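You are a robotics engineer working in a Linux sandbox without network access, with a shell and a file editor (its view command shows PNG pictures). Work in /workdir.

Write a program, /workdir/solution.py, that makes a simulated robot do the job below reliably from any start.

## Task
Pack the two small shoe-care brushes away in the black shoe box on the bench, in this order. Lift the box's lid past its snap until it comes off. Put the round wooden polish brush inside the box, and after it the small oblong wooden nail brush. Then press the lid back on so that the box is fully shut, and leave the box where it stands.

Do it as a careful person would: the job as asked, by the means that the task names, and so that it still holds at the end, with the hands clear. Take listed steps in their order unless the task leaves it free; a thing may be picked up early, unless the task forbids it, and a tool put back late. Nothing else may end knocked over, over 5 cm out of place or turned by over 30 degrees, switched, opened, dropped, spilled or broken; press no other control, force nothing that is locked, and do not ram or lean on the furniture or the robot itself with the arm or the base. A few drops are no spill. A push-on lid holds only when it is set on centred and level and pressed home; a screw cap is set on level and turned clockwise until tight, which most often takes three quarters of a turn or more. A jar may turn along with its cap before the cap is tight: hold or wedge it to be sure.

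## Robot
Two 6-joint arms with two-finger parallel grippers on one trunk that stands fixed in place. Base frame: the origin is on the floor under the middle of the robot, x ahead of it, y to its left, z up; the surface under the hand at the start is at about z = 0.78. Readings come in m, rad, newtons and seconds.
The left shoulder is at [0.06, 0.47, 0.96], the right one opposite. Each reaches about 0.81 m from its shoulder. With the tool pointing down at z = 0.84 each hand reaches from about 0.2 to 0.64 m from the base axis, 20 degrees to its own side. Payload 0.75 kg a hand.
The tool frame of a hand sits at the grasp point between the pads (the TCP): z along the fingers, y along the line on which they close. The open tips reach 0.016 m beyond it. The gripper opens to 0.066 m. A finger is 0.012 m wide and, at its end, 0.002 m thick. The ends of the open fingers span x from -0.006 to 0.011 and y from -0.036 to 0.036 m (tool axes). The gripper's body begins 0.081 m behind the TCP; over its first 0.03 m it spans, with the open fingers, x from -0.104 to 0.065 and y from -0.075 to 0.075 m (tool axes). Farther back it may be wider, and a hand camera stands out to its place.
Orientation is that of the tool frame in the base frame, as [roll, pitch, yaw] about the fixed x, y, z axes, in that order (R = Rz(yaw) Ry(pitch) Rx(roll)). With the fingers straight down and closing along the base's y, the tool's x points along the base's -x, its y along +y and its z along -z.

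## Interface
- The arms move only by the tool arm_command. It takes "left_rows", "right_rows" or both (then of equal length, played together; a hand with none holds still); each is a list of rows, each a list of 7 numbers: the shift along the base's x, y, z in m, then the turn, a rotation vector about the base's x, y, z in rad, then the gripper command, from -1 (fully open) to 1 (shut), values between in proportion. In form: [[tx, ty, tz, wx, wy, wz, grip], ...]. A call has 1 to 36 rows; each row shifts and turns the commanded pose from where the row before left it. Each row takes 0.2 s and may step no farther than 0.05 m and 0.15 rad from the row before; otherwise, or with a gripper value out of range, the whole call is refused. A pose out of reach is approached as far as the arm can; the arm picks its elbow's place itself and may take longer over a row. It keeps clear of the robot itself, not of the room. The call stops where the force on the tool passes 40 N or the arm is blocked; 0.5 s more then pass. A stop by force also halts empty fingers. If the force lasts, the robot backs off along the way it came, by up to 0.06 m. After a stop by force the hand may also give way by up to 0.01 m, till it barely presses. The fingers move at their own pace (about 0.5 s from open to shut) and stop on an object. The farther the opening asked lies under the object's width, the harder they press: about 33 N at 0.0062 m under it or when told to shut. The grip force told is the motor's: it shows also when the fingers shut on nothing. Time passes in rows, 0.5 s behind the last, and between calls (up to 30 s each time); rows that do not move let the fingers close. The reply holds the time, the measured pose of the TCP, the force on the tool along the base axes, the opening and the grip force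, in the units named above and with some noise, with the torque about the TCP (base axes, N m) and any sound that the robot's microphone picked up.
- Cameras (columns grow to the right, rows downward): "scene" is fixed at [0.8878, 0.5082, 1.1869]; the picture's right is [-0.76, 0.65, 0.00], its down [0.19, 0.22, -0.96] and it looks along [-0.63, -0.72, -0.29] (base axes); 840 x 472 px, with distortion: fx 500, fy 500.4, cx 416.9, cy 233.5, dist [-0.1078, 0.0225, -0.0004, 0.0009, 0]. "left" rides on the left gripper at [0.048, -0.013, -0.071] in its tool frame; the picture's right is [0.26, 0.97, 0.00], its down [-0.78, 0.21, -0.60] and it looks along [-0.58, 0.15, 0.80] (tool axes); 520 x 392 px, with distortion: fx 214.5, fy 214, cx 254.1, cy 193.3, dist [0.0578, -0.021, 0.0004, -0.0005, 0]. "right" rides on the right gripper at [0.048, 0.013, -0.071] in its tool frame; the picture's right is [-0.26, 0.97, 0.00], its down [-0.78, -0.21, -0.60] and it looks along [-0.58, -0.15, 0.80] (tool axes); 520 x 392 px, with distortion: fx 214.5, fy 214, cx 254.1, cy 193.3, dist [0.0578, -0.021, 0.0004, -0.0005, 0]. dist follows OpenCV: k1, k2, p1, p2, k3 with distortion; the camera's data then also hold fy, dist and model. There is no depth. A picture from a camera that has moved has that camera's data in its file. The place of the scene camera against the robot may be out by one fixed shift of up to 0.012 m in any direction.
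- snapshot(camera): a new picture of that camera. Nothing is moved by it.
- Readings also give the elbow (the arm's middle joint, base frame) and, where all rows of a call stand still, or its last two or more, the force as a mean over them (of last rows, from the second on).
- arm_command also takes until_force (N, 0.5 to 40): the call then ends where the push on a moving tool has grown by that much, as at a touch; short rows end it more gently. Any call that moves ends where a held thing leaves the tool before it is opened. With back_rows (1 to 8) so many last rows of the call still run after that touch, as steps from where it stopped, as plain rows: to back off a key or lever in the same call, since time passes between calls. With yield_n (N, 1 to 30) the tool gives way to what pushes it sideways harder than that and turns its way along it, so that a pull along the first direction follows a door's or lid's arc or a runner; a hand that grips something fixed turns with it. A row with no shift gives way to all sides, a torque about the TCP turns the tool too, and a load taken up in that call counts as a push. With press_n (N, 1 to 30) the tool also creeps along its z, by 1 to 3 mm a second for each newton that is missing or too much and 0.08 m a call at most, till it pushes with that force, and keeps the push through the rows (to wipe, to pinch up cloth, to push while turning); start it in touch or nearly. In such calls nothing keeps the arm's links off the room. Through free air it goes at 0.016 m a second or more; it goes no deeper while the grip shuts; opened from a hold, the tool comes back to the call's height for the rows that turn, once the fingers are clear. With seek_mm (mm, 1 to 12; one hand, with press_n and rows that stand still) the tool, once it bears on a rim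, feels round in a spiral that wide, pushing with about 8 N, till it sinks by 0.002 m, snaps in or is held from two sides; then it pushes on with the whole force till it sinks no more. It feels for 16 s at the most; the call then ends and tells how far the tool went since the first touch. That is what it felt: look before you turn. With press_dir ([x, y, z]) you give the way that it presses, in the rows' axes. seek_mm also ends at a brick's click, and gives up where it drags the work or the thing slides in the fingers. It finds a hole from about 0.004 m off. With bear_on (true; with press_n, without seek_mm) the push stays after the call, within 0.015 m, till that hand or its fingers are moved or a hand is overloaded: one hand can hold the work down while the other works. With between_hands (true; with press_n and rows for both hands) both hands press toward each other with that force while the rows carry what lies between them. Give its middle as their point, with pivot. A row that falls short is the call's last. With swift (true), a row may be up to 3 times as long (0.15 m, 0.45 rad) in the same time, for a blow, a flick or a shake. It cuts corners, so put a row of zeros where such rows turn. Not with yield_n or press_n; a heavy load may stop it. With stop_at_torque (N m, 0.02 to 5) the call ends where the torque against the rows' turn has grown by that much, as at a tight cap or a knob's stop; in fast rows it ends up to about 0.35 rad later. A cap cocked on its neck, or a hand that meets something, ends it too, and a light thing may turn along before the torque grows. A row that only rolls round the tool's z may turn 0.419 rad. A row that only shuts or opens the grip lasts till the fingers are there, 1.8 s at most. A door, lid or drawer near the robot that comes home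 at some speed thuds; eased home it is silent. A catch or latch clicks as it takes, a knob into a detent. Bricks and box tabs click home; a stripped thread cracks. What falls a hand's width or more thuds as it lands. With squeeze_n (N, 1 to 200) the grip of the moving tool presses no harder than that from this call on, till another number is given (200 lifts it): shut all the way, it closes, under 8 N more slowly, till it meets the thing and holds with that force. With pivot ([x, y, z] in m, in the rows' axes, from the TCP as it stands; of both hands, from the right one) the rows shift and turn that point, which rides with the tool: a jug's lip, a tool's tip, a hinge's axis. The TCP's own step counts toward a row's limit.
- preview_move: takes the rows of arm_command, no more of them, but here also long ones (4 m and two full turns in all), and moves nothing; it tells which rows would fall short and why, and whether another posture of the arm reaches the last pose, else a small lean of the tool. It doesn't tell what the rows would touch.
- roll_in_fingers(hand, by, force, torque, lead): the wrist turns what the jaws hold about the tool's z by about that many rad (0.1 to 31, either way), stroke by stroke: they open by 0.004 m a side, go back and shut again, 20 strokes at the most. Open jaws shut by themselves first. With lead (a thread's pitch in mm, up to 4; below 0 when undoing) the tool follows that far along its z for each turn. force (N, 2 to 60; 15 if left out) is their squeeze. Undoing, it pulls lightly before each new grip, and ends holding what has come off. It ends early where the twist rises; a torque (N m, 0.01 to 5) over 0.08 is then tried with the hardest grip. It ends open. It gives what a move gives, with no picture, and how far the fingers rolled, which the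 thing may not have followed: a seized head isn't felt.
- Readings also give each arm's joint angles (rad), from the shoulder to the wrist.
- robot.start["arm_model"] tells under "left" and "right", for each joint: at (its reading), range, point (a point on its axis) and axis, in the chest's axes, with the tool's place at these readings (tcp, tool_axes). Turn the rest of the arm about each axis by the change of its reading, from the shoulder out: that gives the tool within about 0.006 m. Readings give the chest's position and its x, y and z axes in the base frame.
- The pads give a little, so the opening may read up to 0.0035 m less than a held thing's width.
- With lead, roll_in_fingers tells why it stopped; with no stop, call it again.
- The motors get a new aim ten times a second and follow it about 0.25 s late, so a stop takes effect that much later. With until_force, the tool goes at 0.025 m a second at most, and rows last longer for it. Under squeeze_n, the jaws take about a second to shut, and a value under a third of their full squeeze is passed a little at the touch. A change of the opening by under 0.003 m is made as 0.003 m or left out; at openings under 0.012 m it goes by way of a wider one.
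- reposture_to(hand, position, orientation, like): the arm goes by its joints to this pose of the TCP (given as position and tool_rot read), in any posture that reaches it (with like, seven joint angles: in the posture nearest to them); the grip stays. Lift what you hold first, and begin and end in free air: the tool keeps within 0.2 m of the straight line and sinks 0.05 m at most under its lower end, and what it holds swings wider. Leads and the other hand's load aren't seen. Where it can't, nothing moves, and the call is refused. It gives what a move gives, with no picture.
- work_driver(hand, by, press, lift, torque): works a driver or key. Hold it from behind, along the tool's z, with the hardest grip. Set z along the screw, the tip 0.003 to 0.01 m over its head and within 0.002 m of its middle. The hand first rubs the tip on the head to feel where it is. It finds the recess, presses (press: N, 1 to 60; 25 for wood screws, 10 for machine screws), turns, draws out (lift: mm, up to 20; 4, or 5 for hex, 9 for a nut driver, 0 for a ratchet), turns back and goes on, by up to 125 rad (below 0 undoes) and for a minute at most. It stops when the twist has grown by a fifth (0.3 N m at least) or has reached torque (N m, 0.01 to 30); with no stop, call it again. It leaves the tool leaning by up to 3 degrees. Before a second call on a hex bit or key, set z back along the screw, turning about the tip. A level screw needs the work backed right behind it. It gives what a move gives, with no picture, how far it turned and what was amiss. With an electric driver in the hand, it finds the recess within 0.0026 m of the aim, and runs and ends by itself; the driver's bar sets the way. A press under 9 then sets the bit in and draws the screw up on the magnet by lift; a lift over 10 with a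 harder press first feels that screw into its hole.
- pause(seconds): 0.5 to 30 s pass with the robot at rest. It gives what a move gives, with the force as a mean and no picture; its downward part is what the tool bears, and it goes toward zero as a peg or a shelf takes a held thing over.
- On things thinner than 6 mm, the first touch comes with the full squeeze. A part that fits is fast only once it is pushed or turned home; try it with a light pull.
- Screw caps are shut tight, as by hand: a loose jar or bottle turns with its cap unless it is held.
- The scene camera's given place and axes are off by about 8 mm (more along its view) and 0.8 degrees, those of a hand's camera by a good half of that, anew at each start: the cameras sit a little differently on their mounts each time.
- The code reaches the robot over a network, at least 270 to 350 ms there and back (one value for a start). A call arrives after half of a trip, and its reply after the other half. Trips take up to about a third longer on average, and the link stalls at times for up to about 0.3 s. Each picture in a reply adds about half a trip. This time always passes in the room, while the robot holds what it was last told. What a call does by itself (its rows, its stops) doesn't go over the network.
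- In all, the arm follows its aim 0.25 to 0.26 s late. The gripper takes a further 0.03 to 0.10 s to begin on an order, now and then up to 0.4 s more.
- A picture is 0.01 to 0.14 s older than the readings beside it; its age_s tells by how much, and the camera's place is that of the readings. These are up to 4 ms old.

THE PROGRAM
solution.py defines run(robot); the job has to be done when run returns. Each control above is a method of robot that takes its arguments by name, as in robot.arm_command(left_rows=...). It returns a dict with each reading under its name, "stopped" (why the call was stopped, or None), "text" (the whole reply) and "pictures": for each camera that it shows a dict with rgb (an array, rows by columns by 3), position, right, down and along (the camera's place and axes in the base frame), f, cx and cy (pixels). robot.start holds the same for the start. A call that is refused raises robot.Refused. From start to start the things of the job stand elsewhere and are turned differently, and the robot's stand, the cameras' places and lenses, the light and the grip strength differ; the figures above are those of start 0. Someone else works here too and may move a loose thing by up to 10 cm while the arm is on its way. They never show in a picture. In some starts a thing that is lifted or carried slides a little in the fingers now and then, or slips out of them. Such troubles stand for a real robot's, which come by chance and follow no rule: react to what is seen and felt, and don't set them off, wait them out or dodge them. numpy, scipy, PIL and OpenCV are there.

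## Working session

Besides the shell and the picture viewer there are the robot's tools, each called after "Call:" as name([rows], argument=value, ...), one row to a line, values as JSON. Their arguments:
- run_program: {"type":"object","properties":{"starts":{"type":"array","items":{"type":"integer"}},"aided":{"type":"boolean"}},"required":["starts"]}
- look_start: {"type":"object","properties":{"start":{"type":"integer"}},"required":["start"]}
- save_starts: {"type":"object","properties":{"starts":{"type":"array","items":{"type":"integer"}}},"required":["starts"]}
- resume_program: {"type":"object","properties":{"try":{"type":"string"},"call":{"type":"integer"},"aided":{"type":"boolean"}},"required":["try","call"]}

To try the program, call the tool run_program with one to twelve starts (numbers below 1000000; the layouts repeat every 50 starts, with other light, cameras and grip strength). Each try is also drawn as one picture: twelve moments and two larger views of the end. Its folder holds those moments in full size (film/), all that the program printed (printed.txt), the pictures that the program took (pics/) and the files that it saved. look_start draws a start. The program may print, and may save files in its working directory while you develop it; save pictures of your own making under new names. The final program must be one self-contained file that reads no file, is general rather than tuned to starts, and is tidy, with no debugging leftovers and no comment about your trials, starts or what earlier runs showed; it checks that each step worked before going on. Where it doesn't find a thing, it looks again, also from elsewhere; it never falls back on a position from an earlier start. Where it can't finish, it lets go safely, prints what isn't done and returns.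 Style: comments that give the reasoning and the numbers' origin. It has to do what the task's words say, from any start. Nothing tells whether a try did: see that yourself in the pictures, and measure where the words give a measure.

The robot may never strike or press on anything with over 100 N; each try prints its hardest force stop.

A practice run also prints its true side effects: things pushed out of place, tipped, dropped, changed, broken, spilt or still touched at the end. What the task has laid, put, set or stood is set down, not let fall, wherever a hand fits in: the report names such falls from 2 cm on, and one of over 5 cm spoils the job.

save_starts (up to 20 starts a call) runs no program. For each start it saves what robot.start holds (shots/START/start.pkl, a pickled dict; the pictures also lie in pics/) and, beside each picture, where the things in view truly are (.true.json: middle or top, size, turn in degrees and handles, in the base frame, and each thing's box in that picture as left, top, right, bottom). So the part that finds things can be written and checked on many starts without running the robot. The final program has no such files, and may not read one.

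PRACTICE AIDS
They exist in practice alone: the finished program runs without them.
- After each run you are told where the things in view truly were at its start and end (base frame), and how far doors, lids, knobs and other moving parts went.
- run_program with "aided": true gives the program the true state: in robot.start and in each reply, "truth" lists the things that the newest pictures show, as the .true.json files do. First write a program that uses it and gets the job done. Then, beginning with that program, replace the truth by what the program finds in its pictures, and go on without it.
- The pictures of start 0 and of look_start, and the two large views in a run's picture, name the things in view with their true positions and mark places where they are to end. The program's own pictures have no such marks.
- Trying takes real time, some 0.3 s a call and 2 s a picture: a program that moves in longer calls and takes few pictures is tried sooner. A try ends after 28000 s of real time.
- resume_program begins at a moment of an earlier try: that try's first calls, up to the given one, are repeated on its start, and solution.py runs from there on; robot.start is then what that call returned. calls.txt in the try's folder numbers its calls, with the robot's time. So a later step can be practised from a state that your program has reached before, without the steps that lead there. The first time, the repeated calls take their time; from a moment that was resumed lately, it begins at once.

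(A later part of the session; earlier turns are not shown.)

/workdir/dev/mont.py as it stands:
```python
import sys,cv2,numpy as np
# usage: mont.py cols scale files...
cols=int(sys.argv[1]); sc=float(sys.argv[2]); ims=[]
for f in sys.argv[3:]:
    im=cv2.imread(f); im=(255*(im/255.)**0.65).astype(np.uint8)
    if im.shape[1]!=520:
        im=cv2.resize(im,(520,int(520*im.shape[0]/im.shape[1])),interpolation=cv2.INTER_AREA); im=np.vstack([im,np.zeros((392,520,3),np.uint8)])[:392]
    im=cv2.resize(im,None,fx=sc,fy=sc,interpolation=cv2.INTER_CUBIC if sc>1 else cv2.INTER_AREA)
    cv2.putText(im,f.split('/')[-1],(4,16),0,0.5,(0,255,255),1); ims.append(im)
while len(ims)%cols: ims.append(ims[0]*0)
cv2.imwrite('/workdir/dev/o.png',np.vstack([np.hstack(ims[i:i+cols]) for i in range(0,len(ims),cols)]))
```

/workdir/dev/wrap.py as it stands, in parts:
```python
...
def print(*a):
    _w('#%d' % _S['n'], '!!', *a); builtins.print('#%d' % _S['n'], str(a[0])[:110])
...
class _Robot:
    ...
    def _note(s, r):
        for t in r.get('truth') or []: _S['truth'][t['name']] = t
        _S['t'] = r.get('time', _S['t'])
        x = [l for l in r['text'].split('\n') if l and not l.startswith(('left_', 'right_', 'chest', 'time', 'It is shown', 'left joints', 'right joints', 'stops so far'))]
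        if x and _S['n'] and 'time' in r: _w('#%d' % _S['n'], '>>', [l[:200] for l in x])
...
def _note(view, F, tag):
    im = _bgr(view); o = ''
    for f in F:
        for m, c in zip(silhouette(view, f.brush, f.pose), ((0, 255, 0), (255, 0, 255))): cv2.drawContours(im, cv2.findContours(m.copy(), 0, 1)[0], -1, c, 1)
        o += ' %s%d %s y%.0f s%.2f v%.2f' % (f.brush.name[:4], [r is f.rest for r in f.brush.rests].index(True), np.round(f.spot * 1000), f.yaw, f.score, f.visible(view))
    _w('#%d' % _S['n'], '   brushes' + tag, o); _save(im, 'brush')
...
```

View /workdir/runs/050_start2022/film.png

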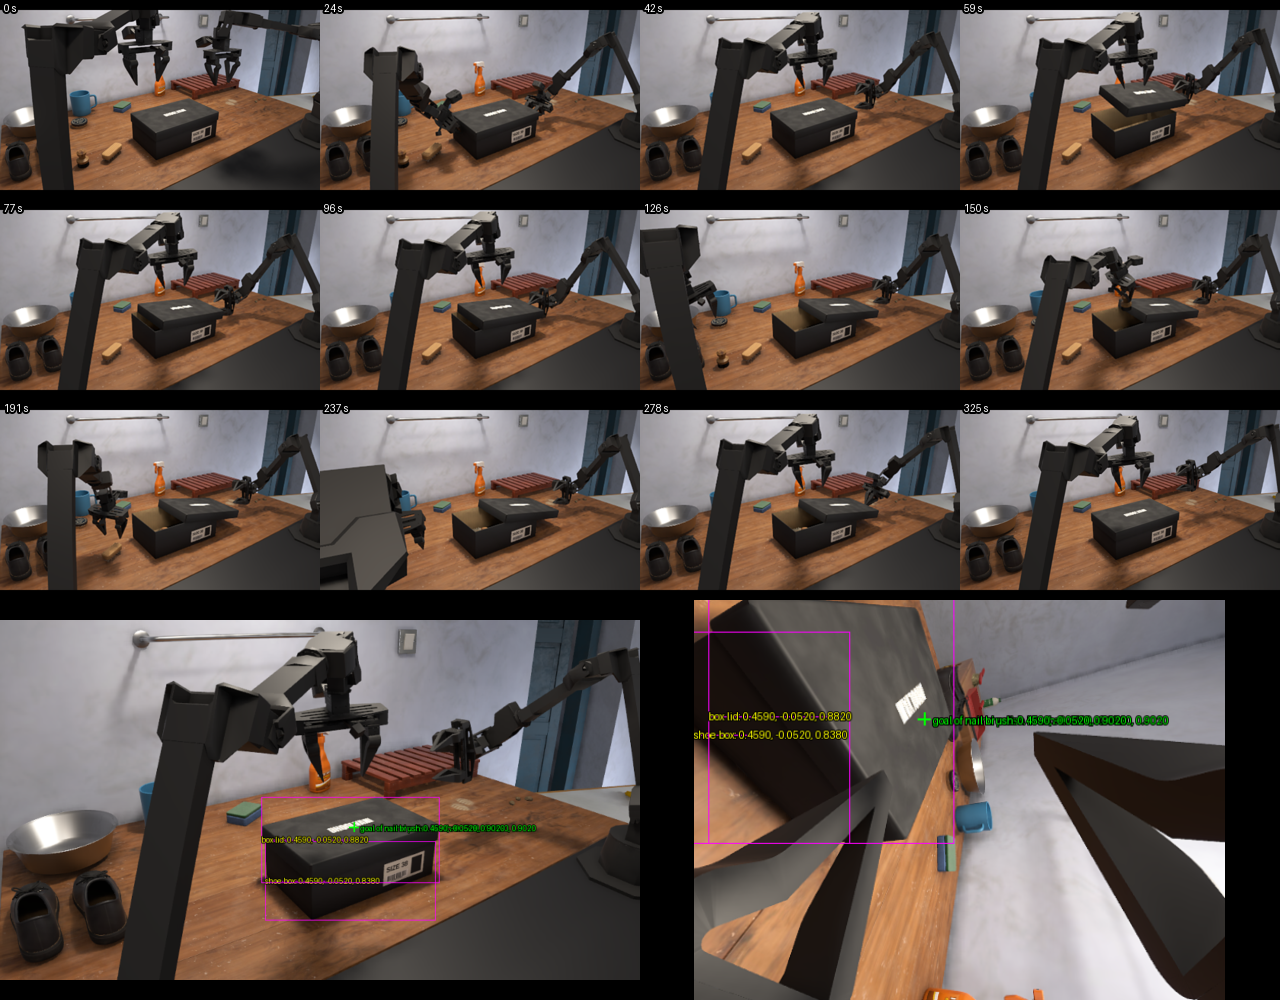

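```bash
cd /workdir; ls dev src; cat dev/lg.sh; cat dev/mk.sh
```

```text
dev:
__pycache__
an.py
bx.sh
camerr.py
d1.py
d2.py
dl.py
ds.pkl
ds.py
ds_old.pkl
e1.py
e10.py
e11.py
e2.py
e3.py
e4.py
e5.py
e6.py
e7.py
e8.py
e9.py
edge.py
env.py
falls.py
g1.py
g2.py
gr.py
ikt.py
inbox.py
k1.py
kin.py
last.awk
lg.sh
lib0.py
m0.png
m1.png
mk.sh
mont.py
nb.py
nbe.py
nbs.py
nbv.py
nbw.py
o.png
p1.py
p2.py
p3.py
p4.py
p5.py
p6.py
p7.py
p8.py
p9.py
pn.py
r1.py
r2.py
replay.py
sub.py
t1.py
t10.py
t10s.py
t2.py
t3.py
t4.py
t5.py
t6.py
t7.py
t8.py
t9.py
v1.py
v2.py
v3.py
v4.py
v5.py
v6.py
v7.py
v8.py
v9.py
w1.py
w2.py
wrap.py
x_box.py
x_collect.py
x_fun.py
x_lid.py
x_none.py
x_push.py
x_slip.py

src:
a_geom.py
b_arm.py
c_view.py
d_things.py
e_brush.py
f_plan.py
g_eyes.py
h_job.py
#!/bin/sh
# compact log: lg.sh run from to
sed -e 's/   */ /g' -e 's/\[ /[/g' -e 's/\. / /g' -e 's/\.\]/]/g' -e 's/ d[lr] \[[^]]*\] [0-9.]*//g' -e 's/<[a-z_]*//' -e 's/ o6[56]\.[0-9]\/0//g' -e 's/ 780-896//' /workdir/runs/$1/log.txt | awk -v a=${2:-0} -v b=${3:-9999} '{n=substr($1,2)+0; if ($1!~/^#/ || (n>=a && n<=b)) print}' | cut -c1-${4:-175}
#!/bin/sh
cd /workdir && cat src/*.py dev/wrap.py "$@" > solution.py && python3 -m py_compile solution.py && wc -l solution.py
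```

```bash
cd /workdir; sed -n 1235,1500p solution.py
```

```text
def at_tip(point, R):
    """The hand pose that puts the middle of the finger ends at a point."""
    return Pose(np.asarray(point) - R @ TIP, R)


def slanting(degrees, closing):
    """Tool axes for fingers that point along +y, so many degrees downward."""
    return tool_axes(turn(X, -degrees) @ Y, closing)


def inward(side):
    """Tool axes for fingers that come down at 45 degrees onto the box's left (1) or right (-1) end."""
    return tool_axes([0, -side, -1], side * X)


def raised(pose):
    """The pose at the height at which a hand, and what it holds, pass over the box and its lid."""
    return pose.shifted(Z * max(1.0 - pose.p[2], 0))


def pinch(depth):
    """The right hand's pose, in the lid's frame, with its lower finger so far under the right end.

    Slanted by 8 degrees, the upper finger gets past the lid's rounded edge even when the box's
    wall lets the lower one only 0.004 m under the skirt.
    """
    return Pose([0, -LID[1] / 2 - 0.0125 + depth, 0.003], slanting(8, Z))


# The lid is too wide for the fingers but for that pinch, and on the bench it would leave no edge
# to get under. So once it is off it is laid astride the box, and slid aside till its middle is
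# 0.02 m short of the box's end: there it still rests by itself.
SET_DOWN, ASIDE = 0.03, 0.13
# The skirt clears the walls by only 0.001 m, less than the hand can aim. So the lid comes down
# rolled, its near skirt well outside the near wall, and nudges the box with it till the two lie
# flush. Still nudging, it is rolled level, so that the far skirt drops just outside its wall,
# and then draws the box back. Each stage holds the arguments of `holding_lid`.
FUNNEL = [(-0.014, 0.022, 5, 9, 1), (-0.014, -0.003, 5, 9, 1), (0.006, -0.003, 5, 9, 1),
          (0.011, -0.011, 5.3, 0, 1), (0.006, -0.019, 6.5, 0, 0.5), (0.0, -0.029, 6.5, 0, 0)]
# Where the left camera sees all of the box between and above its fingers, in the box's frame.
OVERVIEW = Pose([-0.1, 0.08, 0.3], leaning(-20, 0, 0))
# Where it sees nearly all of the bench to the left of the box, and spots all over that part (in
# the box's frame) for closer looks.
LOOKOUT = Pose([0.25, 0.2, 1.04], DOWN)
SPOTS = [(0.12, 0.24), (-0.06, 0.24), (0.1, 0.42), (-0.12, 0.4), (0.19, 0.08), (-0.18, 0.1), (0.0, 0.55)]


def on_bench(point, margin):
    """Whether a point lies on the part of the bench that the left hand can get near."""
    return 0.22 - margin < point[0] < 0.8 + margin and -0.3 - margin < point[1] < 0.55 + margin


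class Job:
    def __init__(self, robot):
        self.body = Body(robot)
        self.left, self.right = self.body.arms
        self.eyes = Eyes(self.body)
        self.lost = True        # whether the box has to be searched for
        self.stand = None       # where the box stood before it was first touched
        self.been_off = False   # whether the lid has been seen clear of the box
        self.squeezes = [16, 20, 16, 22]    # for the tries at the snap (N); each shifts the box a little
        self.packed = {}        # the brushes in the box, with their poses in its frame
        self.picked_at = None
        self.failed_grips = []
        self.random = np.random.default_rng(0)

    @property
    def box(self):
        return self.eyes.box

    @property
    def lid(self):
        return self.eyes.lid

    @property
    def snapped(self):
        """The snap pops as it gives, and is heard again as it takes."""
        return self.body.sounds.rfind("snap") >= self.body.sounds.rfind("pop")

    def shoot(self, *arms):
        return [self.eyes.shoot(arm) for arm in arms or self.body.arms]

    def travel(self, goals):
        """Take hands to their goals by way of a safe height."""
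        self.body.move({arm: arm.route(raised(arm.pose), raised(goal), goal) for arm, goal in goals.items()},
                       step=0.04, swing=0.14)

    def draw_back(self, *arms):
        """Take hands that reach in from the side away from the box, gently at first."""
        for way, step in ((0.015, 0.004), (0.045, 0.02)):
            self.body.move({arm: arm.pose.shifted(-way * unit(arm.pose.R[:, 2] * [1, 1, 0])) for arm in arms},
                           step=step, touching=True)
        self.eyes.box_may_have_moved(0.008, 0.04)
        for arm in arms:
            arm.gap = FULL_OPENING

    # ------------------------------------------------------------ the box

    def find_box(self):
        """Search the bench for the box, then take a closer look from beside where it seems to be."""
        first = self.box is None
        pictures = self.body.robot.start["pictures"]
        shots = [self.eyes.shoot(arm, pictures[arm.side]) for arm in self.body.arms] if first else self.shoot()
        for x, y, z in ((-0.12, 0.35, 0.23), (-0.2, 0.2, 0.3), (-0.1, 0.26, 0.33)):
            # Without a sight of it, the cameras look over the middle of the arms' reach.
            middle = self.box.p if self.eyes.find_box(shots) else np.array([0.5, 0, BENCH])
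            self.travel({arm: Pose(middle + [x, side * y, z], leaning(0, 10, 0))
                         for arm, side in zip(self.body.arms, (1, -1))})
            shots = shots[-2:] + self.shoot()
            # Beside the box the fingers stand out against the bare bench.
            for arm in self.body.arms:
                if arm not in self.eyes.mounted and not arm.load:
                    self.eyes.fit_mount([shot for shot in shots if shot.arm is arm])
            if self.eyes.find_box(shots) and len(self.eyes.mounted) == 2:
                self.lost = False
                return
        raise Setback("the shoe box was not found")

    def check_box(self):
        if not self.eyes.look(self.shoot()):
            self.lost = True
            raise Setback("the box is not where it was")

    def pry(self, squeeze):
        """Work the lid's right end up past the snap.

        The box is lighter than the snap is strong, so it must be held down, and its walls can
        only be held by friction. The hands squeeze it from its ends just under the lid's skirt.
        The right hand then rolls about its far finger, which stays put on the wall, so that its
        near finger rises under the skirt.
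        """
        left, right = self.body.arms
        pry_R = turn(Z, 3) @ slanting(25, -X)      # turned a little, so that the far finger bears

        def poses(gap, lift=0.0):
            # The skirt ends 0.084 m up, and the round brush, which may stand close by, 0.062 m.
            # The far finger is in line with the left hand, or the squeeze would turn the box.
            return {left: self.box * at_tip([0.003, BOX[1] / 2 + 0.002 + gap, 0.068 + gap], inward(1)),
                    right: self.box * at_tip([-0.013, -BOX[1] / 2 - gap, 0.066 + lift + gap / 3], pry_R)}

        self.travel(poses(0.06))
        self.check_box()
        left.gap, right.gap = 0.0, 0.03
        try:
            self.body.move(poses(0.015), step=0.015)
            self.check_box()
            self.stand = self.stand or self.box
            self.body.settle(poses(0.003), step=0.006, within=0.0015)
            push = {left: -squeeze * self.box.R[:, 1], right: squeeze * self.box.R[:, 1]}
            self.body.move({left: left.pose, right: poses(-0.002)[right]}, least=8, push=push, rest=2)
            start = poses(-0.002, 0.008)[right]
            self.body.move({right: start}, least=3, push=push, rest=1)
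            far_tip = start.at([0.002, -0.016, TIP[2]])
            rolled = [start.turned(turn(self.box.R[:, 1], angle), far_tip) for angle in range(0, 55, 6)]
            for k in (3, 6, 9):
                self.body.move({right: rolled[k - 2:k + 1]}, least=2, push=push, rest=1)
            # Rolled as far as the hand may go, the fingers spread to lift the rest of the way.
            for gap in (0.037, 0.044, 0.05):
                if self.snapped:
                    self.body.set_gap(right, gap)
            right.gap = 0.03
            self.body.move({right: rolled[6].shifted(-0.012 * Z)}, least=5, push={right: 0.6 * push[right]})
        finally:
            self.draw_back(left, right)

    def push_box(self, way):
        """Push the box so far to the left, low on an end wall; open fingers keep it from turning."""
        arm, side = (self.left, 1) if way < 0 else (self.right, -1)

        def pose(gap):
            return self.box * at_tip([0, side * (BOX[1] / 2 + gap), 0.06 + max(gap, 0)], inward(side))

        self.travel({arm: pose(0.05)})
        self.check_box()
        try:
            self.body.move({arm: [pose(0.01), pose(0.0), pose(-abs(way))]}, step=0.008, touching=True)
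            self.eyes.box = self.box * Pose(way * Y)
        finally:
            self.draw_back(arm)

    # ------------------------------------------------------------ the lid

    def find_lid(self):
        """See how the lid lies on the box."""
        beside = SHUT * pinch(-0.07 - max(shift_of(self.lid), 0)).shifted(0.02 * Z)
        self.travel({self.left: self.left.within_reach(self.box * OVERVIEW, ahead=0.2), self.right: self.box * beside})
        # A lid that has slipped out of the fingers may lie on the rim anyhow.
        askew = [Pose([x, y, BOX[2] + LID[2] / 4], turn(Z, yaw) @ turn(X, 5))
                 for x, y, yaw in itertools.product((-0.035, 0, 0.035), (-0.09, -0.045, 0), (-15, 0, 15))]
        askew += [Pose([0, 0, BOX[2] + 0.005], turn(X, pitch) @ turn(Y, roll))
                  for pitch, roll in itertools.product((-5, 0, 5), (-8, 8))]
        half_turn = Pose(R=turn(Z, 180))
        guided = [SHUT, *map(astride, (0, SET_DOWN, 0.08, ASIDE)), half_turn * astride(0.01) * half_turn, self.lid]
        sight = self.eyes.look_for_lid(self.shoot(), guided, guided + askew)
        if not sight:
            self.lost = True
            raise Setback("the lid is not seen on the box")
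        # Where the box's walls hold the lid, they tell its pose better than the pictures do.
        self.eyes.lid = next(pose for pose in (SHUT, astride(shift_of(sight.lid)), sight.lid)
                             if lies_like(sight.lid, pose))

    def pinch_lid(self):
        right = self.right
        overhang = -BOX[1] / 2 - self.lid.at([0, -LID[1] / 2, -LID[2] / 2])[1]
        # The soft arm is told to go 0.004 m into the wall, so that the finger just gets there.
        # Pressed harder, it would wedge the box against the far skirt and lift it along.
        depth = min(overhang + 0.004, 0.014)

        def pose(depth):
            return self.box * self.lid * pinch(depth)

        self.body.move({right: pose(-0.016)}, step=0.015)
        self.check_box()
        self.body.settle({right: pose(-0.002)}, step=0.006)
        self.body.move({right: pose(depth)}, step=0.003, touching=True, rest=1)
        self.eyes.box_may_have_moved(0.003, 0.01)
        self.check_box()
        self.body.set_gap(right, 0.0)
        if not 0.028 < right.opening < 0.042 or self.snapped:
            raise Setback("the lid is not loose between the fingers")
        # The pads set the lid's height and roll in the hand, but not its place across them.
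        across = (pose(0).inverse() * right.pose).p @ pinch(0).R[0]
        right.load = pinch(min(depth, overhang)).shifted(across * X).inverse()

    def let_lid_go(self):
        """Open the right hand and lower it till the lid's end hangs midway between the fingers.

        A finger that still touched would drag the lid along, so the hand leaves down its slope.
        """
        self.body.set_gap(self.right, FULL_OPENING)
        height = BENCH + self.lid.at([0, -LID[1] / 2, 0])[2] + 0.002
        free = Pose([*self.right.pose.p[:2], height], self.box.R @ slanting(10, Z))
        self.body.move({self.right: [free, free.shifted(self.box.R @ [0, -0.025, -0.004])]},
                       step=0.005, swing=0.06, touching=True)

    def holding_lid(self, x, z, pitch, roll, yaw):
        """The right hand's pose that has the lid's underside so far across and above the right wall."""
        if not self.right.load:
            raise Setback("the lid has slipped out")
        R = turn(Z, yaw) @ turn(X, pitch) @ turn(Y, -roll)
        lid = Pose([x, -BOX[1] / 2, BOX[2] + z] - R @ [0, SET_DOWN - BOX[1] / 2, -LID[2] / 2], R)
        return self.box * lid * self.right.load.inverse()

    def guide_lid_down(self):
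        """Hold the lid clear of the box, look, and bring it down; tell whether its skirts went past the rim."""
        right = self.right
        self.body.move({right: self.holding_lid(-0.008, 0.038, *FUNNEL[0][2:])}, step=0.008, swing=0.03, touching=True)
        self.eyes.box_may_have_moved(0.005, 0.015)
        sight = self.eyes.look_for_lid(self.shoot(), [None], [None])
        if sight and right.load:
            self.been_off, right.load = True, sight.lid
        self.body.settle({right: self.holding_lid(*FUNNEL[0])}, step=0.008, swing=0.03)
        for stage in FUNNEL[1:-1]:
            self.body.move({right: self.holding_lid(*stage)}, step=0.004, swing=0.02, touching=True)
        # A free hand ends within 0.003 m of its goal. A skirt on the rim holds it up by twice that,
        # and pressing on would lever the lid out of the fingers.
        return right.pose.p[2] < self.holding_lid(*FUNNEL[-2]).p[2] + 0.0045

    def lift_lid(self):
        """Lift the loose lid clear of the box, and lay it astride."""
        right = self.right
        try:
            self.pinch_lid()
            # The far end droops in the pinch, and would jam on the box if it lagged behind.
            lifted = right.pose.turned(turn(self.box.R[:, 0], 4), right.pose.p)
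```

```bash
cd /workdir; cp solution.py old/final_b.py; grep -n "" runs/050_start2022/calls.txt | sed -n 95,125p | cut -c1-220; ls runs/050_start2022/pics | tail -40; cat dev/wrap.py
```

```text
95:95 180.0 s snapshot
96:96 190.7 s arm_command
97:97 191.0 s snapshot
98:98 193.9 s arm_command
99:99 194.3 s snapshot
100:100 196.6 s arm_command
101:101 198.3 s arm_command
102:102 200.1 s arm_command
103:103 207.8 s arm_command
104:104 208.9 s arm_command
105:105 212.0 s arm_command
106:106 212.3 s snapshot
107:107 218.2 s arm_command
108:108 218.5 s snapshot
109:109 223.9 s arm_command
110:110 224.3 s snapshot
111:111 230.7 s arm_command
112:112 231.1 s snapshot
113:113 237.2 s arm_command
114:114 237.5 s snapshot
115:115 244.2 s arm_command
116:116 244.6 s snapshot
117:117 249.4 s arm_command
118:118 249.7 s snapshot
119:119 256.9 s arm_command
120:120 257.4 s snapshot
121:121 263.9 s arm_command
122:122 264.3 s snapshot
123:123 264.8 s snapshot
124:124 274.0 s arm_command
125:125 274.4 s snapshot
117_left.json
117_left.png
119_left.json
119_left.png
122_left.json
122_left.png
124_left.json
124_left.png
132_left.json
132_left.png
134_left.json
134_left.png
137_left.json
137_left.png
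139_left.json
139_left.png
142_left.json
142_left.png
144_left.json
144_left.png
146_left.json
146_left.png
149_left.json
149_left.png
152_left.json
152_left.png
153_right.json
153_right.png
155_left.json
155_left.png
156_right.json
156_right.png
166_left.json
166_left.png
167_right.json
167_right.png
177_left.json
177_left.png
178_right.json
178_right.png


# ======== practice-only logging (not part of the final program)
import pickle, traceback, builtins, os, sys
_run, _fit, _find, _sight, _Job, _play = run, fit_outlines, find_brushes, Eyes.sight, Job, Body.play
_log = open('log.txt', 'w'); _S = dict(n=0, truth={}, job=None, rec=[], img=0, t=0)
np.set_printoptions(precision=3, suppress=True, linewidth=220)
def _w(*a): builtins.print(*a, file=_log, flush=True)
_ALL = ('box lid', 'shoe box', 'round polish brush', 'nail brush'); _last = {}
def _tr(names=('box lid', 'shoe box'), changed=False):
    T = _S['truth']; o = ''
    for n in names:
        if n in T:
            t = T[n]; x = ' %s[%.0f %.0f %.0f y%.0f t%.0f %.0f-%.0f]' % (n.split()[-1 if 'box' in n else 0], *(1000 * np.array(t['centre'])), t['yaw'], t['tilt'], *(1000 * np.array(t['foot_top_z'])))
            if not changed or _last.get(n) != x: o += x
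            if changed: _last[n] = x
    return o
def _arms(arms):
    return ' '.join('%s%s F%s o%.1f/%.0f' % (a.side[0].upper(), np.round(a.pose.p * 1000).astype(int), np.round(a.force).astype(int), a.opening * 1000, a.grip_force) for a in arms)
def _where():
    f = sys._getframe(2); names = []
    while f:
        if isinstance(f.f_locals.get('self'), _Job) and f.f_code.co_name not in ('work', 'insist', '<lambda>', '<genexpr>'): names.append(f.f_code.co_name)
        f = f.f_back
    return '<'.join(names[:2])
def print(*a):
    _w('#%d' % _S['n'], '!!', *a); builtins.print('#%d' % _S['n'], str(a[0])[:110])
def _p(self, commands, *a, **k):
    try: return _play(self, commands, *a, **k)
    finally: _w('#%d' % _S['n'], '%.0fs' % _S['t'], _where(), _arms(commands), '|', _tr(_ALL, True))
Body.play = _p
_move = Body.move
def _m(self, goals, *a, **k):
    _move(self, goals, *a, **k)
    if k.get('touching'):
        for arm, g in goals.items():
            d = (g[-1] if isinstance(g, list) else g).minus(arm.pose); _w('#%d' % _S['n'], '   miss', np.round(d[:3] * 1000).astype(int), np.round(np.degrees(d[3:]), 1))
Body.move = _m
class _Robot:
    def __init__(s, r): s._r = r; s.start = r.start; s.Refused = r.Refused; s._note(r.start)
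    def _note(s, r):
        for t in r.get('truth') or []: _S['truth'][t['name']] = t
        _S['t'] = r.get('time', _S['t'])
        x = [l for l in r['text'].split('\n') if l and not l.startswith(('left_', 'right_', 'chest', 'time', 'It is shown', 'left joints', 'right joints', 'stops so far'))]
        if x and _S['n'] and 'time' in r: _w('#%d' % _S['n'], '>>', [l[:200] for l in x])
    def __getattr__(s, name):
        def call(**k):
            r = getattr(s._r, name)(**k); _S['n'] += 1; s._note(r); return r
        return call
def _save(im, tag):
    _S['img'] += 1; name = '%03d_%d_%s' % (_S['n'], _S['img'], tag)
    cv2.putText(im, name, (4, 14), 0, 0.5, (0, 255, 255), 1); cv2.imwrite('v' + name + '.jpg', im, [1, 88])
def _bgr(v): return np.ascontiguousarray((255 * (v.rgb[..., ::-1].clip(0, 255) / 255.) ** .65).astype(np.uint8))
def fit_outlines(views, things, movers):
    f = _fit(views, things, movers); _S['last'] = (views, things)
    if len(things[0].parts) == 2 and things[0].parts[0][0][:, 2].max() < .05: _w('#%d' % _S['n'], '   mount', f.hits, np.round(f.shares, 2), np.round(f.state, 1))
    return f
def overlay(v, things):
    im = _bgr(v); own, P, O, matt = outlines(v, things)
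    S, free, wrong = edge_strengths(v, P, O * np.linalg.norm(P - v.camera.p, axis=1, keepdims=True) / v.K[0, 0], matt, 3)
    for u, st, fr, ow, wr in zip(v.pixels(P), S, free, own, wrong):
        if fr: cv2.circle(im, (int(u[0] * 4), int(u[1] * 4)), 10 if wr else 5, ((255, 255, 0) if ow else (0, 255, 0)) if st[2:5].max() > .1 and abs(st.argmax() - 3) < 2 else ((255, 0, 255) if ow else (0, 0, 255)), -1, cv2.LINE_AA, 2)
    return im
def _s(self, shots, *a, **k):
    if _S.get('shots') is not shots:
        _S['id'] = 0
        _S['rec'].append(dict(n=_S['n'], shots=[s._replace(arm=s.arm.side)._asdict() for s in shots], a=a, k=k, box=self.box, lid=self.lid, cov=self.covariance.copy(), loads={m.side: m.load for m in self.body.arms},
                          offsets={m.side: m.offset for m in self.body.arms}, mounts={m.side: p for m, p in self.mounts.items()}, truth=dict(_S['truth']), arms={m.side: (m.reading, m.J) for m in self.body.arms}))
        _S['best'] = -1
    _S['shots'] = shots
    s = _sight(self, shots, *a, **k); views, things = _S['last']
    if s.merit <= _S['best']: return s
    _S['best'] = s.merit
    o = 'box %s y%.1f' % (np.round(s.box.p[:2] * 1000), np.degrees(log(s.box.R)[2]))
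    if s.lid is not None:
        h = self.body.right; lid = h.reading.plus(h.J @ s.offsets[h]) * s.lid if h.load else s.box * s.lid; rel = (s.box * SHUT).inverse() * lid
        o += ' lid/seat %s %s' % (np.round(rel.p * 1000), np.round(np.degrees(log(rel.R)), 1))
    for sh in shots[-2:]:
        d = sh.J @ (s.offsets[sh.arm] - sh.arm.offset); o += ' d%s %s %.1f' % (sh.arm.side[0], np.round(d[:3] * 1000), np.degrees(np.linalg.norm(d[3:])))
    _w('#%d' % _S['n'], '   sight', s.hits.astype(int), np.round(s.shares, 2), 's%.1f' % s.surprise, o, '|', _tr(_ALL, True))
    for v, sh in list(zip(views, shots))[-2:]:
        _save(overlay(v, things), sh.arm.side)
    return s
Eyes.sight = _s
def _note(view, F, tag):
    im = _bgr(view); o = ''
    for f in F:
        for m, c in zip(silhouette(view, f.brush, f.pose), ((0, 255, 0), (255, 0, 255))): cv2.drawContours(im, cv2.findContours(m.copy(), 0, 1)[0], -1, c, 1)
        o += ' %s%d %s y%.0f s%.2f v%.2f' % (f.brush.name[:4], [r is f.rest for r in f.brush.rests].index(True), np.round(f.spot * 1000), f.yaw, f.score, f.visible(view))
    _w('#%d' % _S['n'], '   brushes' + tag, o); _save(im, 'brush')
def find_brushes(view, *a, **k):
    F = _find(view, *a, **k); _note(view, F, ''); return F
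_follow = follow
def follow(view, in_box, find, reach):
    f = _follow(view, in_box, find, reach)
    if reach > 0.01: _note(view, [f], '~')
    return f
_best = Places.best
def _b(self, brush, held):
    p = _best(self, brush, held); b = p * held
    _w('#%d' % _S['n'], '   place hand', np.round(p.p * 1000), 'brush', np.round(b.at(brush.middle) * 1000), 'tilt %.0f' % np.degrees(np.arccos(b.R[2, 2])), 'stretch %.3f' % self.arm.stretch(p.p, p.R)); return p
Places.best = _b
class Job(_Job):
    def __init__(self, robot):
        super().__init__(robot); _S['job'] = self
    def pack(self, brush):
        if UPTO != 'lid': super().pack(brush)
def _plain(x):
    if isinstance(x, Pose): return ('Pose', x.p, x.R)
    if isinstance(x, dict): return {k: _plain(v) for k, v in x.items()}
    if isinstance(x, (list, tuple)): return [_plain(v) for v in x]
    return x
def run(robot):
    try: _run(_Robot(robot))
    except Exception:
        _w(traceback.format_exc()); builtins.print('CRASH', traceback.format_exc()[-300:])
    _w('end', _tr(_ALL))
    if KEEP: pickle.dump(_plain(_S['rec']), open('rec.pkl', 'wb'))
KEEP = True
UPTO = None
```

```bash
cd /workdir; ls runs | tail -30; cat runs/049*/printed.txt | cut -c1-200 | head -60; ls runs/049*/
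```

```text
046_start1049
046_start35
046_start44
046_start49
047_start1007
047_start1014
047_start1019
047_start1020
047_start1021
047_start1022
047_start1032
047_start1041
047_start1048
047_start1049
047_start119
047_start49
048_start49
049_start1041
050_start2003
050_start2007
050_start2011
050_start2014
050_start2019
050_start2022
050_start2030
050_start2036
050_start2041
050_start2044
050_start2048
050_start2049
[284.  97. 808.] 0.0352 27.7 None [(array([306., 106., 797.]), 0)]
[283. 100. 809.] 0.0352 27.5 None [(array([306., 108., 797.]), 2)]
[282. 102. 814.] 0.0352 27.6 None [(array([304., 111., 803.]), 2)]
[282. 103. 826.] 0.0352 27.7 None [(array([304., 111., 814.]), 2)]
[282. 103. 837.] 0.0357 1.5 None [(array([300., 110., 805.]), 8)]
[282. 103. 841.] 0.0 20.2 stopped in row 1 (left hand): the held thing left the tool; the commanded pose is now the measured one [(array([304., 111., 797.]), 0)]
[281. 107. 841.] 0.0 20.2 None [(array([304., 111., 797.]), 0)]
calls.txt
film
film.png
printed.txt
solution.py
```

```bash
cd /workdir; cat > dev/x_rows.py <<'EOF'

# practice only: keep every call's arguments
_calls = []
def _ga(s, name):
    def call(**k):
        r = getattr(s._r, name)(**k); _S['n'] += 1; s._note(r); _calls.append((_S['n'], name, k))
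        if _S['n'] % 5 == 0: pickle.dump(_calls, open('calls.pkl', 'wb'))
        return r
    return call
_Robot.__getattr__ = _ga
EOF
sh dev/mk.sh dev/x_rows.py
```

```text
1943 solution.py
```

Call:
run_program(starts=[2022,2044], aided=true)

```text
start 2022: the program ran to its end; ended at 330 s after 149 calls; force stops 0; side effects: none; picture: runs/051_start2022/film.png
truly, at the start (base frame, m): shoe box middle [0.46, -0.05, 0.838], turned -90.0 degrees; round polish brush middle [0.482, 0.343, 0.811], turned 179.0 degrees; nail brush middle [0.477, 0.231, 0.797], turned -58.0 degrees; box lid middle [0.46, -0.05, 0.882], turned -90.0 degrees
truly, at the end (base frame, m): shoe box middle [0.464, -0.05, 0.838], turned -90.0 degrees; box lid middle [0.464, -0.05, 0.882], turned -90.0 degrees
truly, parts that move: left bench drawer slides from 0 (shut) to 320 (open) mm: 0 at the start, 0 to 0 on the way, 0 at the end
#99 Setback: the nail brush is not where it was
#149 Done.

start 2044: the program ran to its end; ended at 310 s after 148 calls; force stops 0; side effects: none; picture: runs/051_start2044/film.png
truly, at the start (base frame, m): shoe box middle [0.51, -0.1, 0.838], turned -90.0 degrees; round polish brush middle [0.639, 0.173, 0.811], turned -170.0 degrees; nail brush middle [0.382, 0.187, 0.797], turned -77.0 degrees; box lid middle [0.51, -0.1, 0.882], turned -90.0 degrees
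truly, at the end (base frame, m): shoe box middle [0.514, -0.088, 0.838], turned -90.0 degrees; box lid middle [0.514, -0.088, 0.882], turned -90.0 degrees
truly, parts that move: left bench drawer slides from 0 (shut) to 320 (open) mm: 0 at the start, 0 to 0 on the way, 0 at the end
#148 Done.
```

```bash
cd /workdir; cat > solution.py <<'EOF'
import numpy as np
from PIL import Image
def run(robot):
    s = robot.start
    print(s['text'][:900])
    r = robot.snapshot(camera='left')
    for t in r.get('truth') or []:
        if 'brush' in t['name']: print(t['name'], t['centre'], t['yaw'], t['tilt'])
EOF
python3 dev/mont.py 3 1.0 runs/050_start2022/pics/117_left.png runs/050_start2022/pics/119_left.png runs/050_start2022/pics/122_left.png runs/050_start2022/pics/124_left.png runs/050_start2022/pics/149_left.png  runs/050_start2022/pics/152_left.png
```

```text
(no output)
```

Call:
resume_program(try="050_start2022", call=102, aided=true)

```text
start 2022: the program ran to its end; ended at 201 s after 1 calls; force stops 0; side effects: sole brush is still touched; picture: runs/052_start2022/film.png
truly, at the start (base frame, m): shoe box middle [0.46, -0.05, 0.838], turned -90.0 degrees; round polish brush middle [0.482, 0.343, 0.811], turned 179.0 degrees; nail brush middle [0.477, 0.231, 0.797], turned -58.0 degrees; box lid middle [0.46, -0.05, 0.882], turned -90.0 degrees
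truly, at the end (base frame, m): shoe box middle [0.464, -0.053, 0.838], turned -91.0 degrees; round polish brush middle [0.451, 0.008, 0.815], turned 83.0 degrees; nail brush middle [0.477, 0.23, 0.837], turned -60.0 degrees; box lid middle [0.462, -0.188, 0.885], turned -91.0 degrees; black school shoe middle [0.611, 0.437, 0.822], turned -89.0 degrees; crumb of dried mud middle [0.515, -0.72, 0.786], turned -50.0 degrees; black polish lid middle [0.805, 0.27, 0.799], turned -90.0 degrees; black polish tin middle [0.805, 0.27, 0.79], turned -90.0 degrees; black school shoe middle [0.622, 0.551, 0.823], turned -87.0 degrees; crumb of dried mud middle [0.527, -0.769, 0.785], turned -10.0 degrees; crumb of dried mud middle [0.506, -0.797, 0.787], turned 30.0 degrees; sponge middle [0.87, 0.01, 0.796]
time: 200.1
left_position: [0.4838, 0.2197, 0.8476]
left_tool_rot: [-3.108, 0.152, 2.126]
left_contact_force: [-0.8, 0.6, -8.9]
left_wrist_torque: [-0.27, -0.27, 0.06]
left_opening: 0.0351
left_gripper_force: 23.7
left_joint angles: [0.49, 0.538, 0.0, 1.527, 0.127, 0.965, -0.595]
left_elbow: [0.241, 0.373, 1.187]
right_position: [0.4482, -0.4178, 0.899]
right_tool_rot: [1.719, -0.045, -3.105]
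right_contact_force: [0.3, 0.6, 0.7]
right_wrist_torque: [0.01, 0.01, 0.0]
right_opening: 0.0659
right_gripper_force: 0.1
right_joint angles: [-0.351, 0.661, 0.0, 1.789, 1.169, 1.7, -0.89]
right_elbow: [0.2772, -0.55, 1.1601]
left joints allow a turn about the tool's z of: [2.443, -3.665]
chest position: [-0.0001, 0.0, 0.96]
chest axes: [[1.0, 0.0, 0.0], [0.0, 1.0, 0.0], [0.0, 0.0, 1.0]]
round polish brush [0.451, 0.008, 0.815] 83.0 0
nail brush [0.477, 0.23, 0.837] -60.0 2
```

Call:
resume_program(try="050_start2022", call=103, aided=true)

```text
start 2022: the program ran to its end; ended at 208 s after 1 calls; force stops 0; side effects: sole brush was dropped, not set down; nail brush was let fall 18 cm into its place; picture: runs/053_start2022/film.png
truly, at the start (base frame, m): shoe box middle [0.46, -0.05, 0.838], turned -90.0 degrees; round polish brush middle [0.482, 0.343, 0.811], turned 179.0 degrees; nail brush middle [0.477, 0.231, 0.797], turned -58.0 degrees; box lid middle [0.46, -0.05, 0.882], turned -90.0 degrees
truly, at the end (base frame, m): shoe box middle [0.465, -0.053, 0.838], turned -91.0 degrees; round polish brush middle [0.451, 0.008, 0.815], turned 83.0 degrees; nail brush middle [0.539, 0.025, 0.801], turned -90.0 degrees; box lid middle [0.462, -0.188, 0.885], turned -91.0 degrees; crumb of dried mud middle [0.515, -0.72, 0.786], turned -50.0 degrees; crumb of dried mud middle [0.527, -0.769, 0.785], turned -10.0 degrees; crumb of dried mud middle [0.506, -0.797, 0.787], turned 30.0 degrees; black school shoe middle [0.611, 0.437, 0.822], turned -89.0 degrees; sponge middle [0.87, 0.01, 0.796]
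time: 207.7
left_position: [0.5034, 0.0924, 0.9989]
left_tool_rot: [-2.779, 0.132, -2.136]
left_contact_force: [-14.9, 14.3, -7.4]
left_wrist_torque: [-0.3, -0.2, -0.04]
left_opening: 0.0
left_gripper_force: 18.6
left_joint angles: [0.771, 0.592, 0.0, 0.951, -0.204, 1.269, 1.78]
left_elbow: [0.215, 0.319, 1.176]
right_position: [0.4482, -0.4178, 0.8989]
right_tool_rot: [1.719, -0.045, -3.105]
right_contact_force: [0.4, 0.2, 0.1]
right_wrist_torque: [-0.02, 0.0, 0.04]
right_opening: 0.0659
right_gripper_force: 0.1
right_joint angles: [-0.351, 0.661, 0.0, 1.789, 1.169, 1.7, -0.89]
right_elbow: [0.2772, -0.55, 1.1601]
left joints allow a turn about the tool's z of: [4.712, -1.222]
chest position: [-0.0001, 0.0, 0.96]
chest axes: [[1.0, 0.0, 0.0], [0.0, 1.0, 0.0], [0.0, 0.0, 1.0]]
heard: thud
stopped in row 23 (left hand): the held thing left the tool; the commanded pose is now the measured 
round polish brush [0.451, 0.008, 0.815] 83.0 0
nail brush [0.539, 0.025, 0.801] -90.0 180
```

```bash
cd /workdir; cat > solution.py <<'EOF'
import numpy as np
from scipy.spatial.transform import Rotation as Ro
def run(robot):
    s = robot.start
    R0 = Ro.from_euler('xyz', s['left_tool_rot']); R1 = Ro.from_euler('xyz', [-2.779, 0.132, -2.136])
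    w = (R1 * R0.inv()).as_rotvec()
    rows = [[0, 0, 0.04, 0, 0, 0, 1]] * 4 + [[0.02 / 18, -0.127 / 18, 0, *(w / 18), 1]] * 18 + [[0, 0, 0, 0, 0, 0, 1]] * 10
    for k in range(0, len(rows), 2):
        r = robot.arm_command(left_rows=[[float(x) for x in row] for row in rows[k:k + 2]])
        q = robot.snapshot(camera='left')
        t = [(np.round(np.array(t['centre']) * 1000), t['tilt']) for t in q.get('truth') or [] if 'nail' in t['name']]
        print(k, r['time'], np.round(np.array(r['left_position']) * 1000), r['left_opening'], r['left_gripper_force'], r['stopped'], t)
        if r['left_opening'] < 0.01: break
EOF
```

```text
(no output)
```

Call:
resume_program(try="050_start2022", call=102, aided=true)

```text
start 2022: the program ran to its end; ended at 214 s after 14 calls; force stops 0; side effects: sole brush was dropped, not set down; nail brush was let fall 18 cm into its place; picture: runs/054_start2022/film.png
truly, at the start (base frame, m): shoe box middle [0.46, -0.05, 0.838], turned -90.0 degrees; round polish brush middle [0.482, 0.343, 0.811], turned 179.0 degrees; nail brush middle [0.477, 0.231, 0.797], turned -58.0 degrees; box lid middle [0.46, -0.05, 0.882], turned -90.0 degrees
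truly, at the end (base frame, m): shoe box middle [0.464, -0.053, 0.838], turned -91.0 degrees; round polish brush middle [0.451, 0.008, 0.815], turned 83.0 degrees; nail brush middle [0.522, 0.147, 0.797], turned 166.0 degrees; box lid middle [0.462, -0.188, 0.885], turned -91.0 degrees; crumb of dried mud middle [0.515, -0.72, 0.786], turned -50.0 degrees; crumb of dried mud middle [0.527, -0.769, 0.785], turned -10.0 degrees; black school shoe middle [0.611, 0.437, 0.822], turned -89.0 degrees; crumb of dried mud middle [0.506, -0.797, 0.787], turned 30.0 degrees; black polish lid middle [0.805, 0.27, 0.799], turned -90.0 degrees; black polish tin middle [0.805, 0.27, 0.79], turned -90.0 degrees
0 201.3 [487. 217. 927.] 0.0351 24.3 None [(array([480., 228., 917.]), 1)]
2 203.2 [ 490.  213. 1007.] 0.0351 23.9 None [(array([483., 223., 998.]), 1)]
4 205.0 [ 493.  202. 1011.] 0.0351 24.2 None [(array([483., 210., 999.]), 2)]
6 206.8 [ 495.  188. 1013.] 0.0351 24.1 None [(array([ 483.,  192., 1002.]), 4)]
8 208.7 [ 494.  175. 1015.] 0.0351 24.4 None [(array([ 483.,  176., 1005.]), 7)]
10 210.8 [ 497.  161. 1026.] 0.0367 0.1 None [(array([521., 148., 808.]), 160)]
12 212.8 [ 498.  159. 1027.] 0.0 18.7 stopped in row 1 (left hand): the held thing left the tool; the commanded pose is now the measured one [(array([522., 147., 797.]), 180)]
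```

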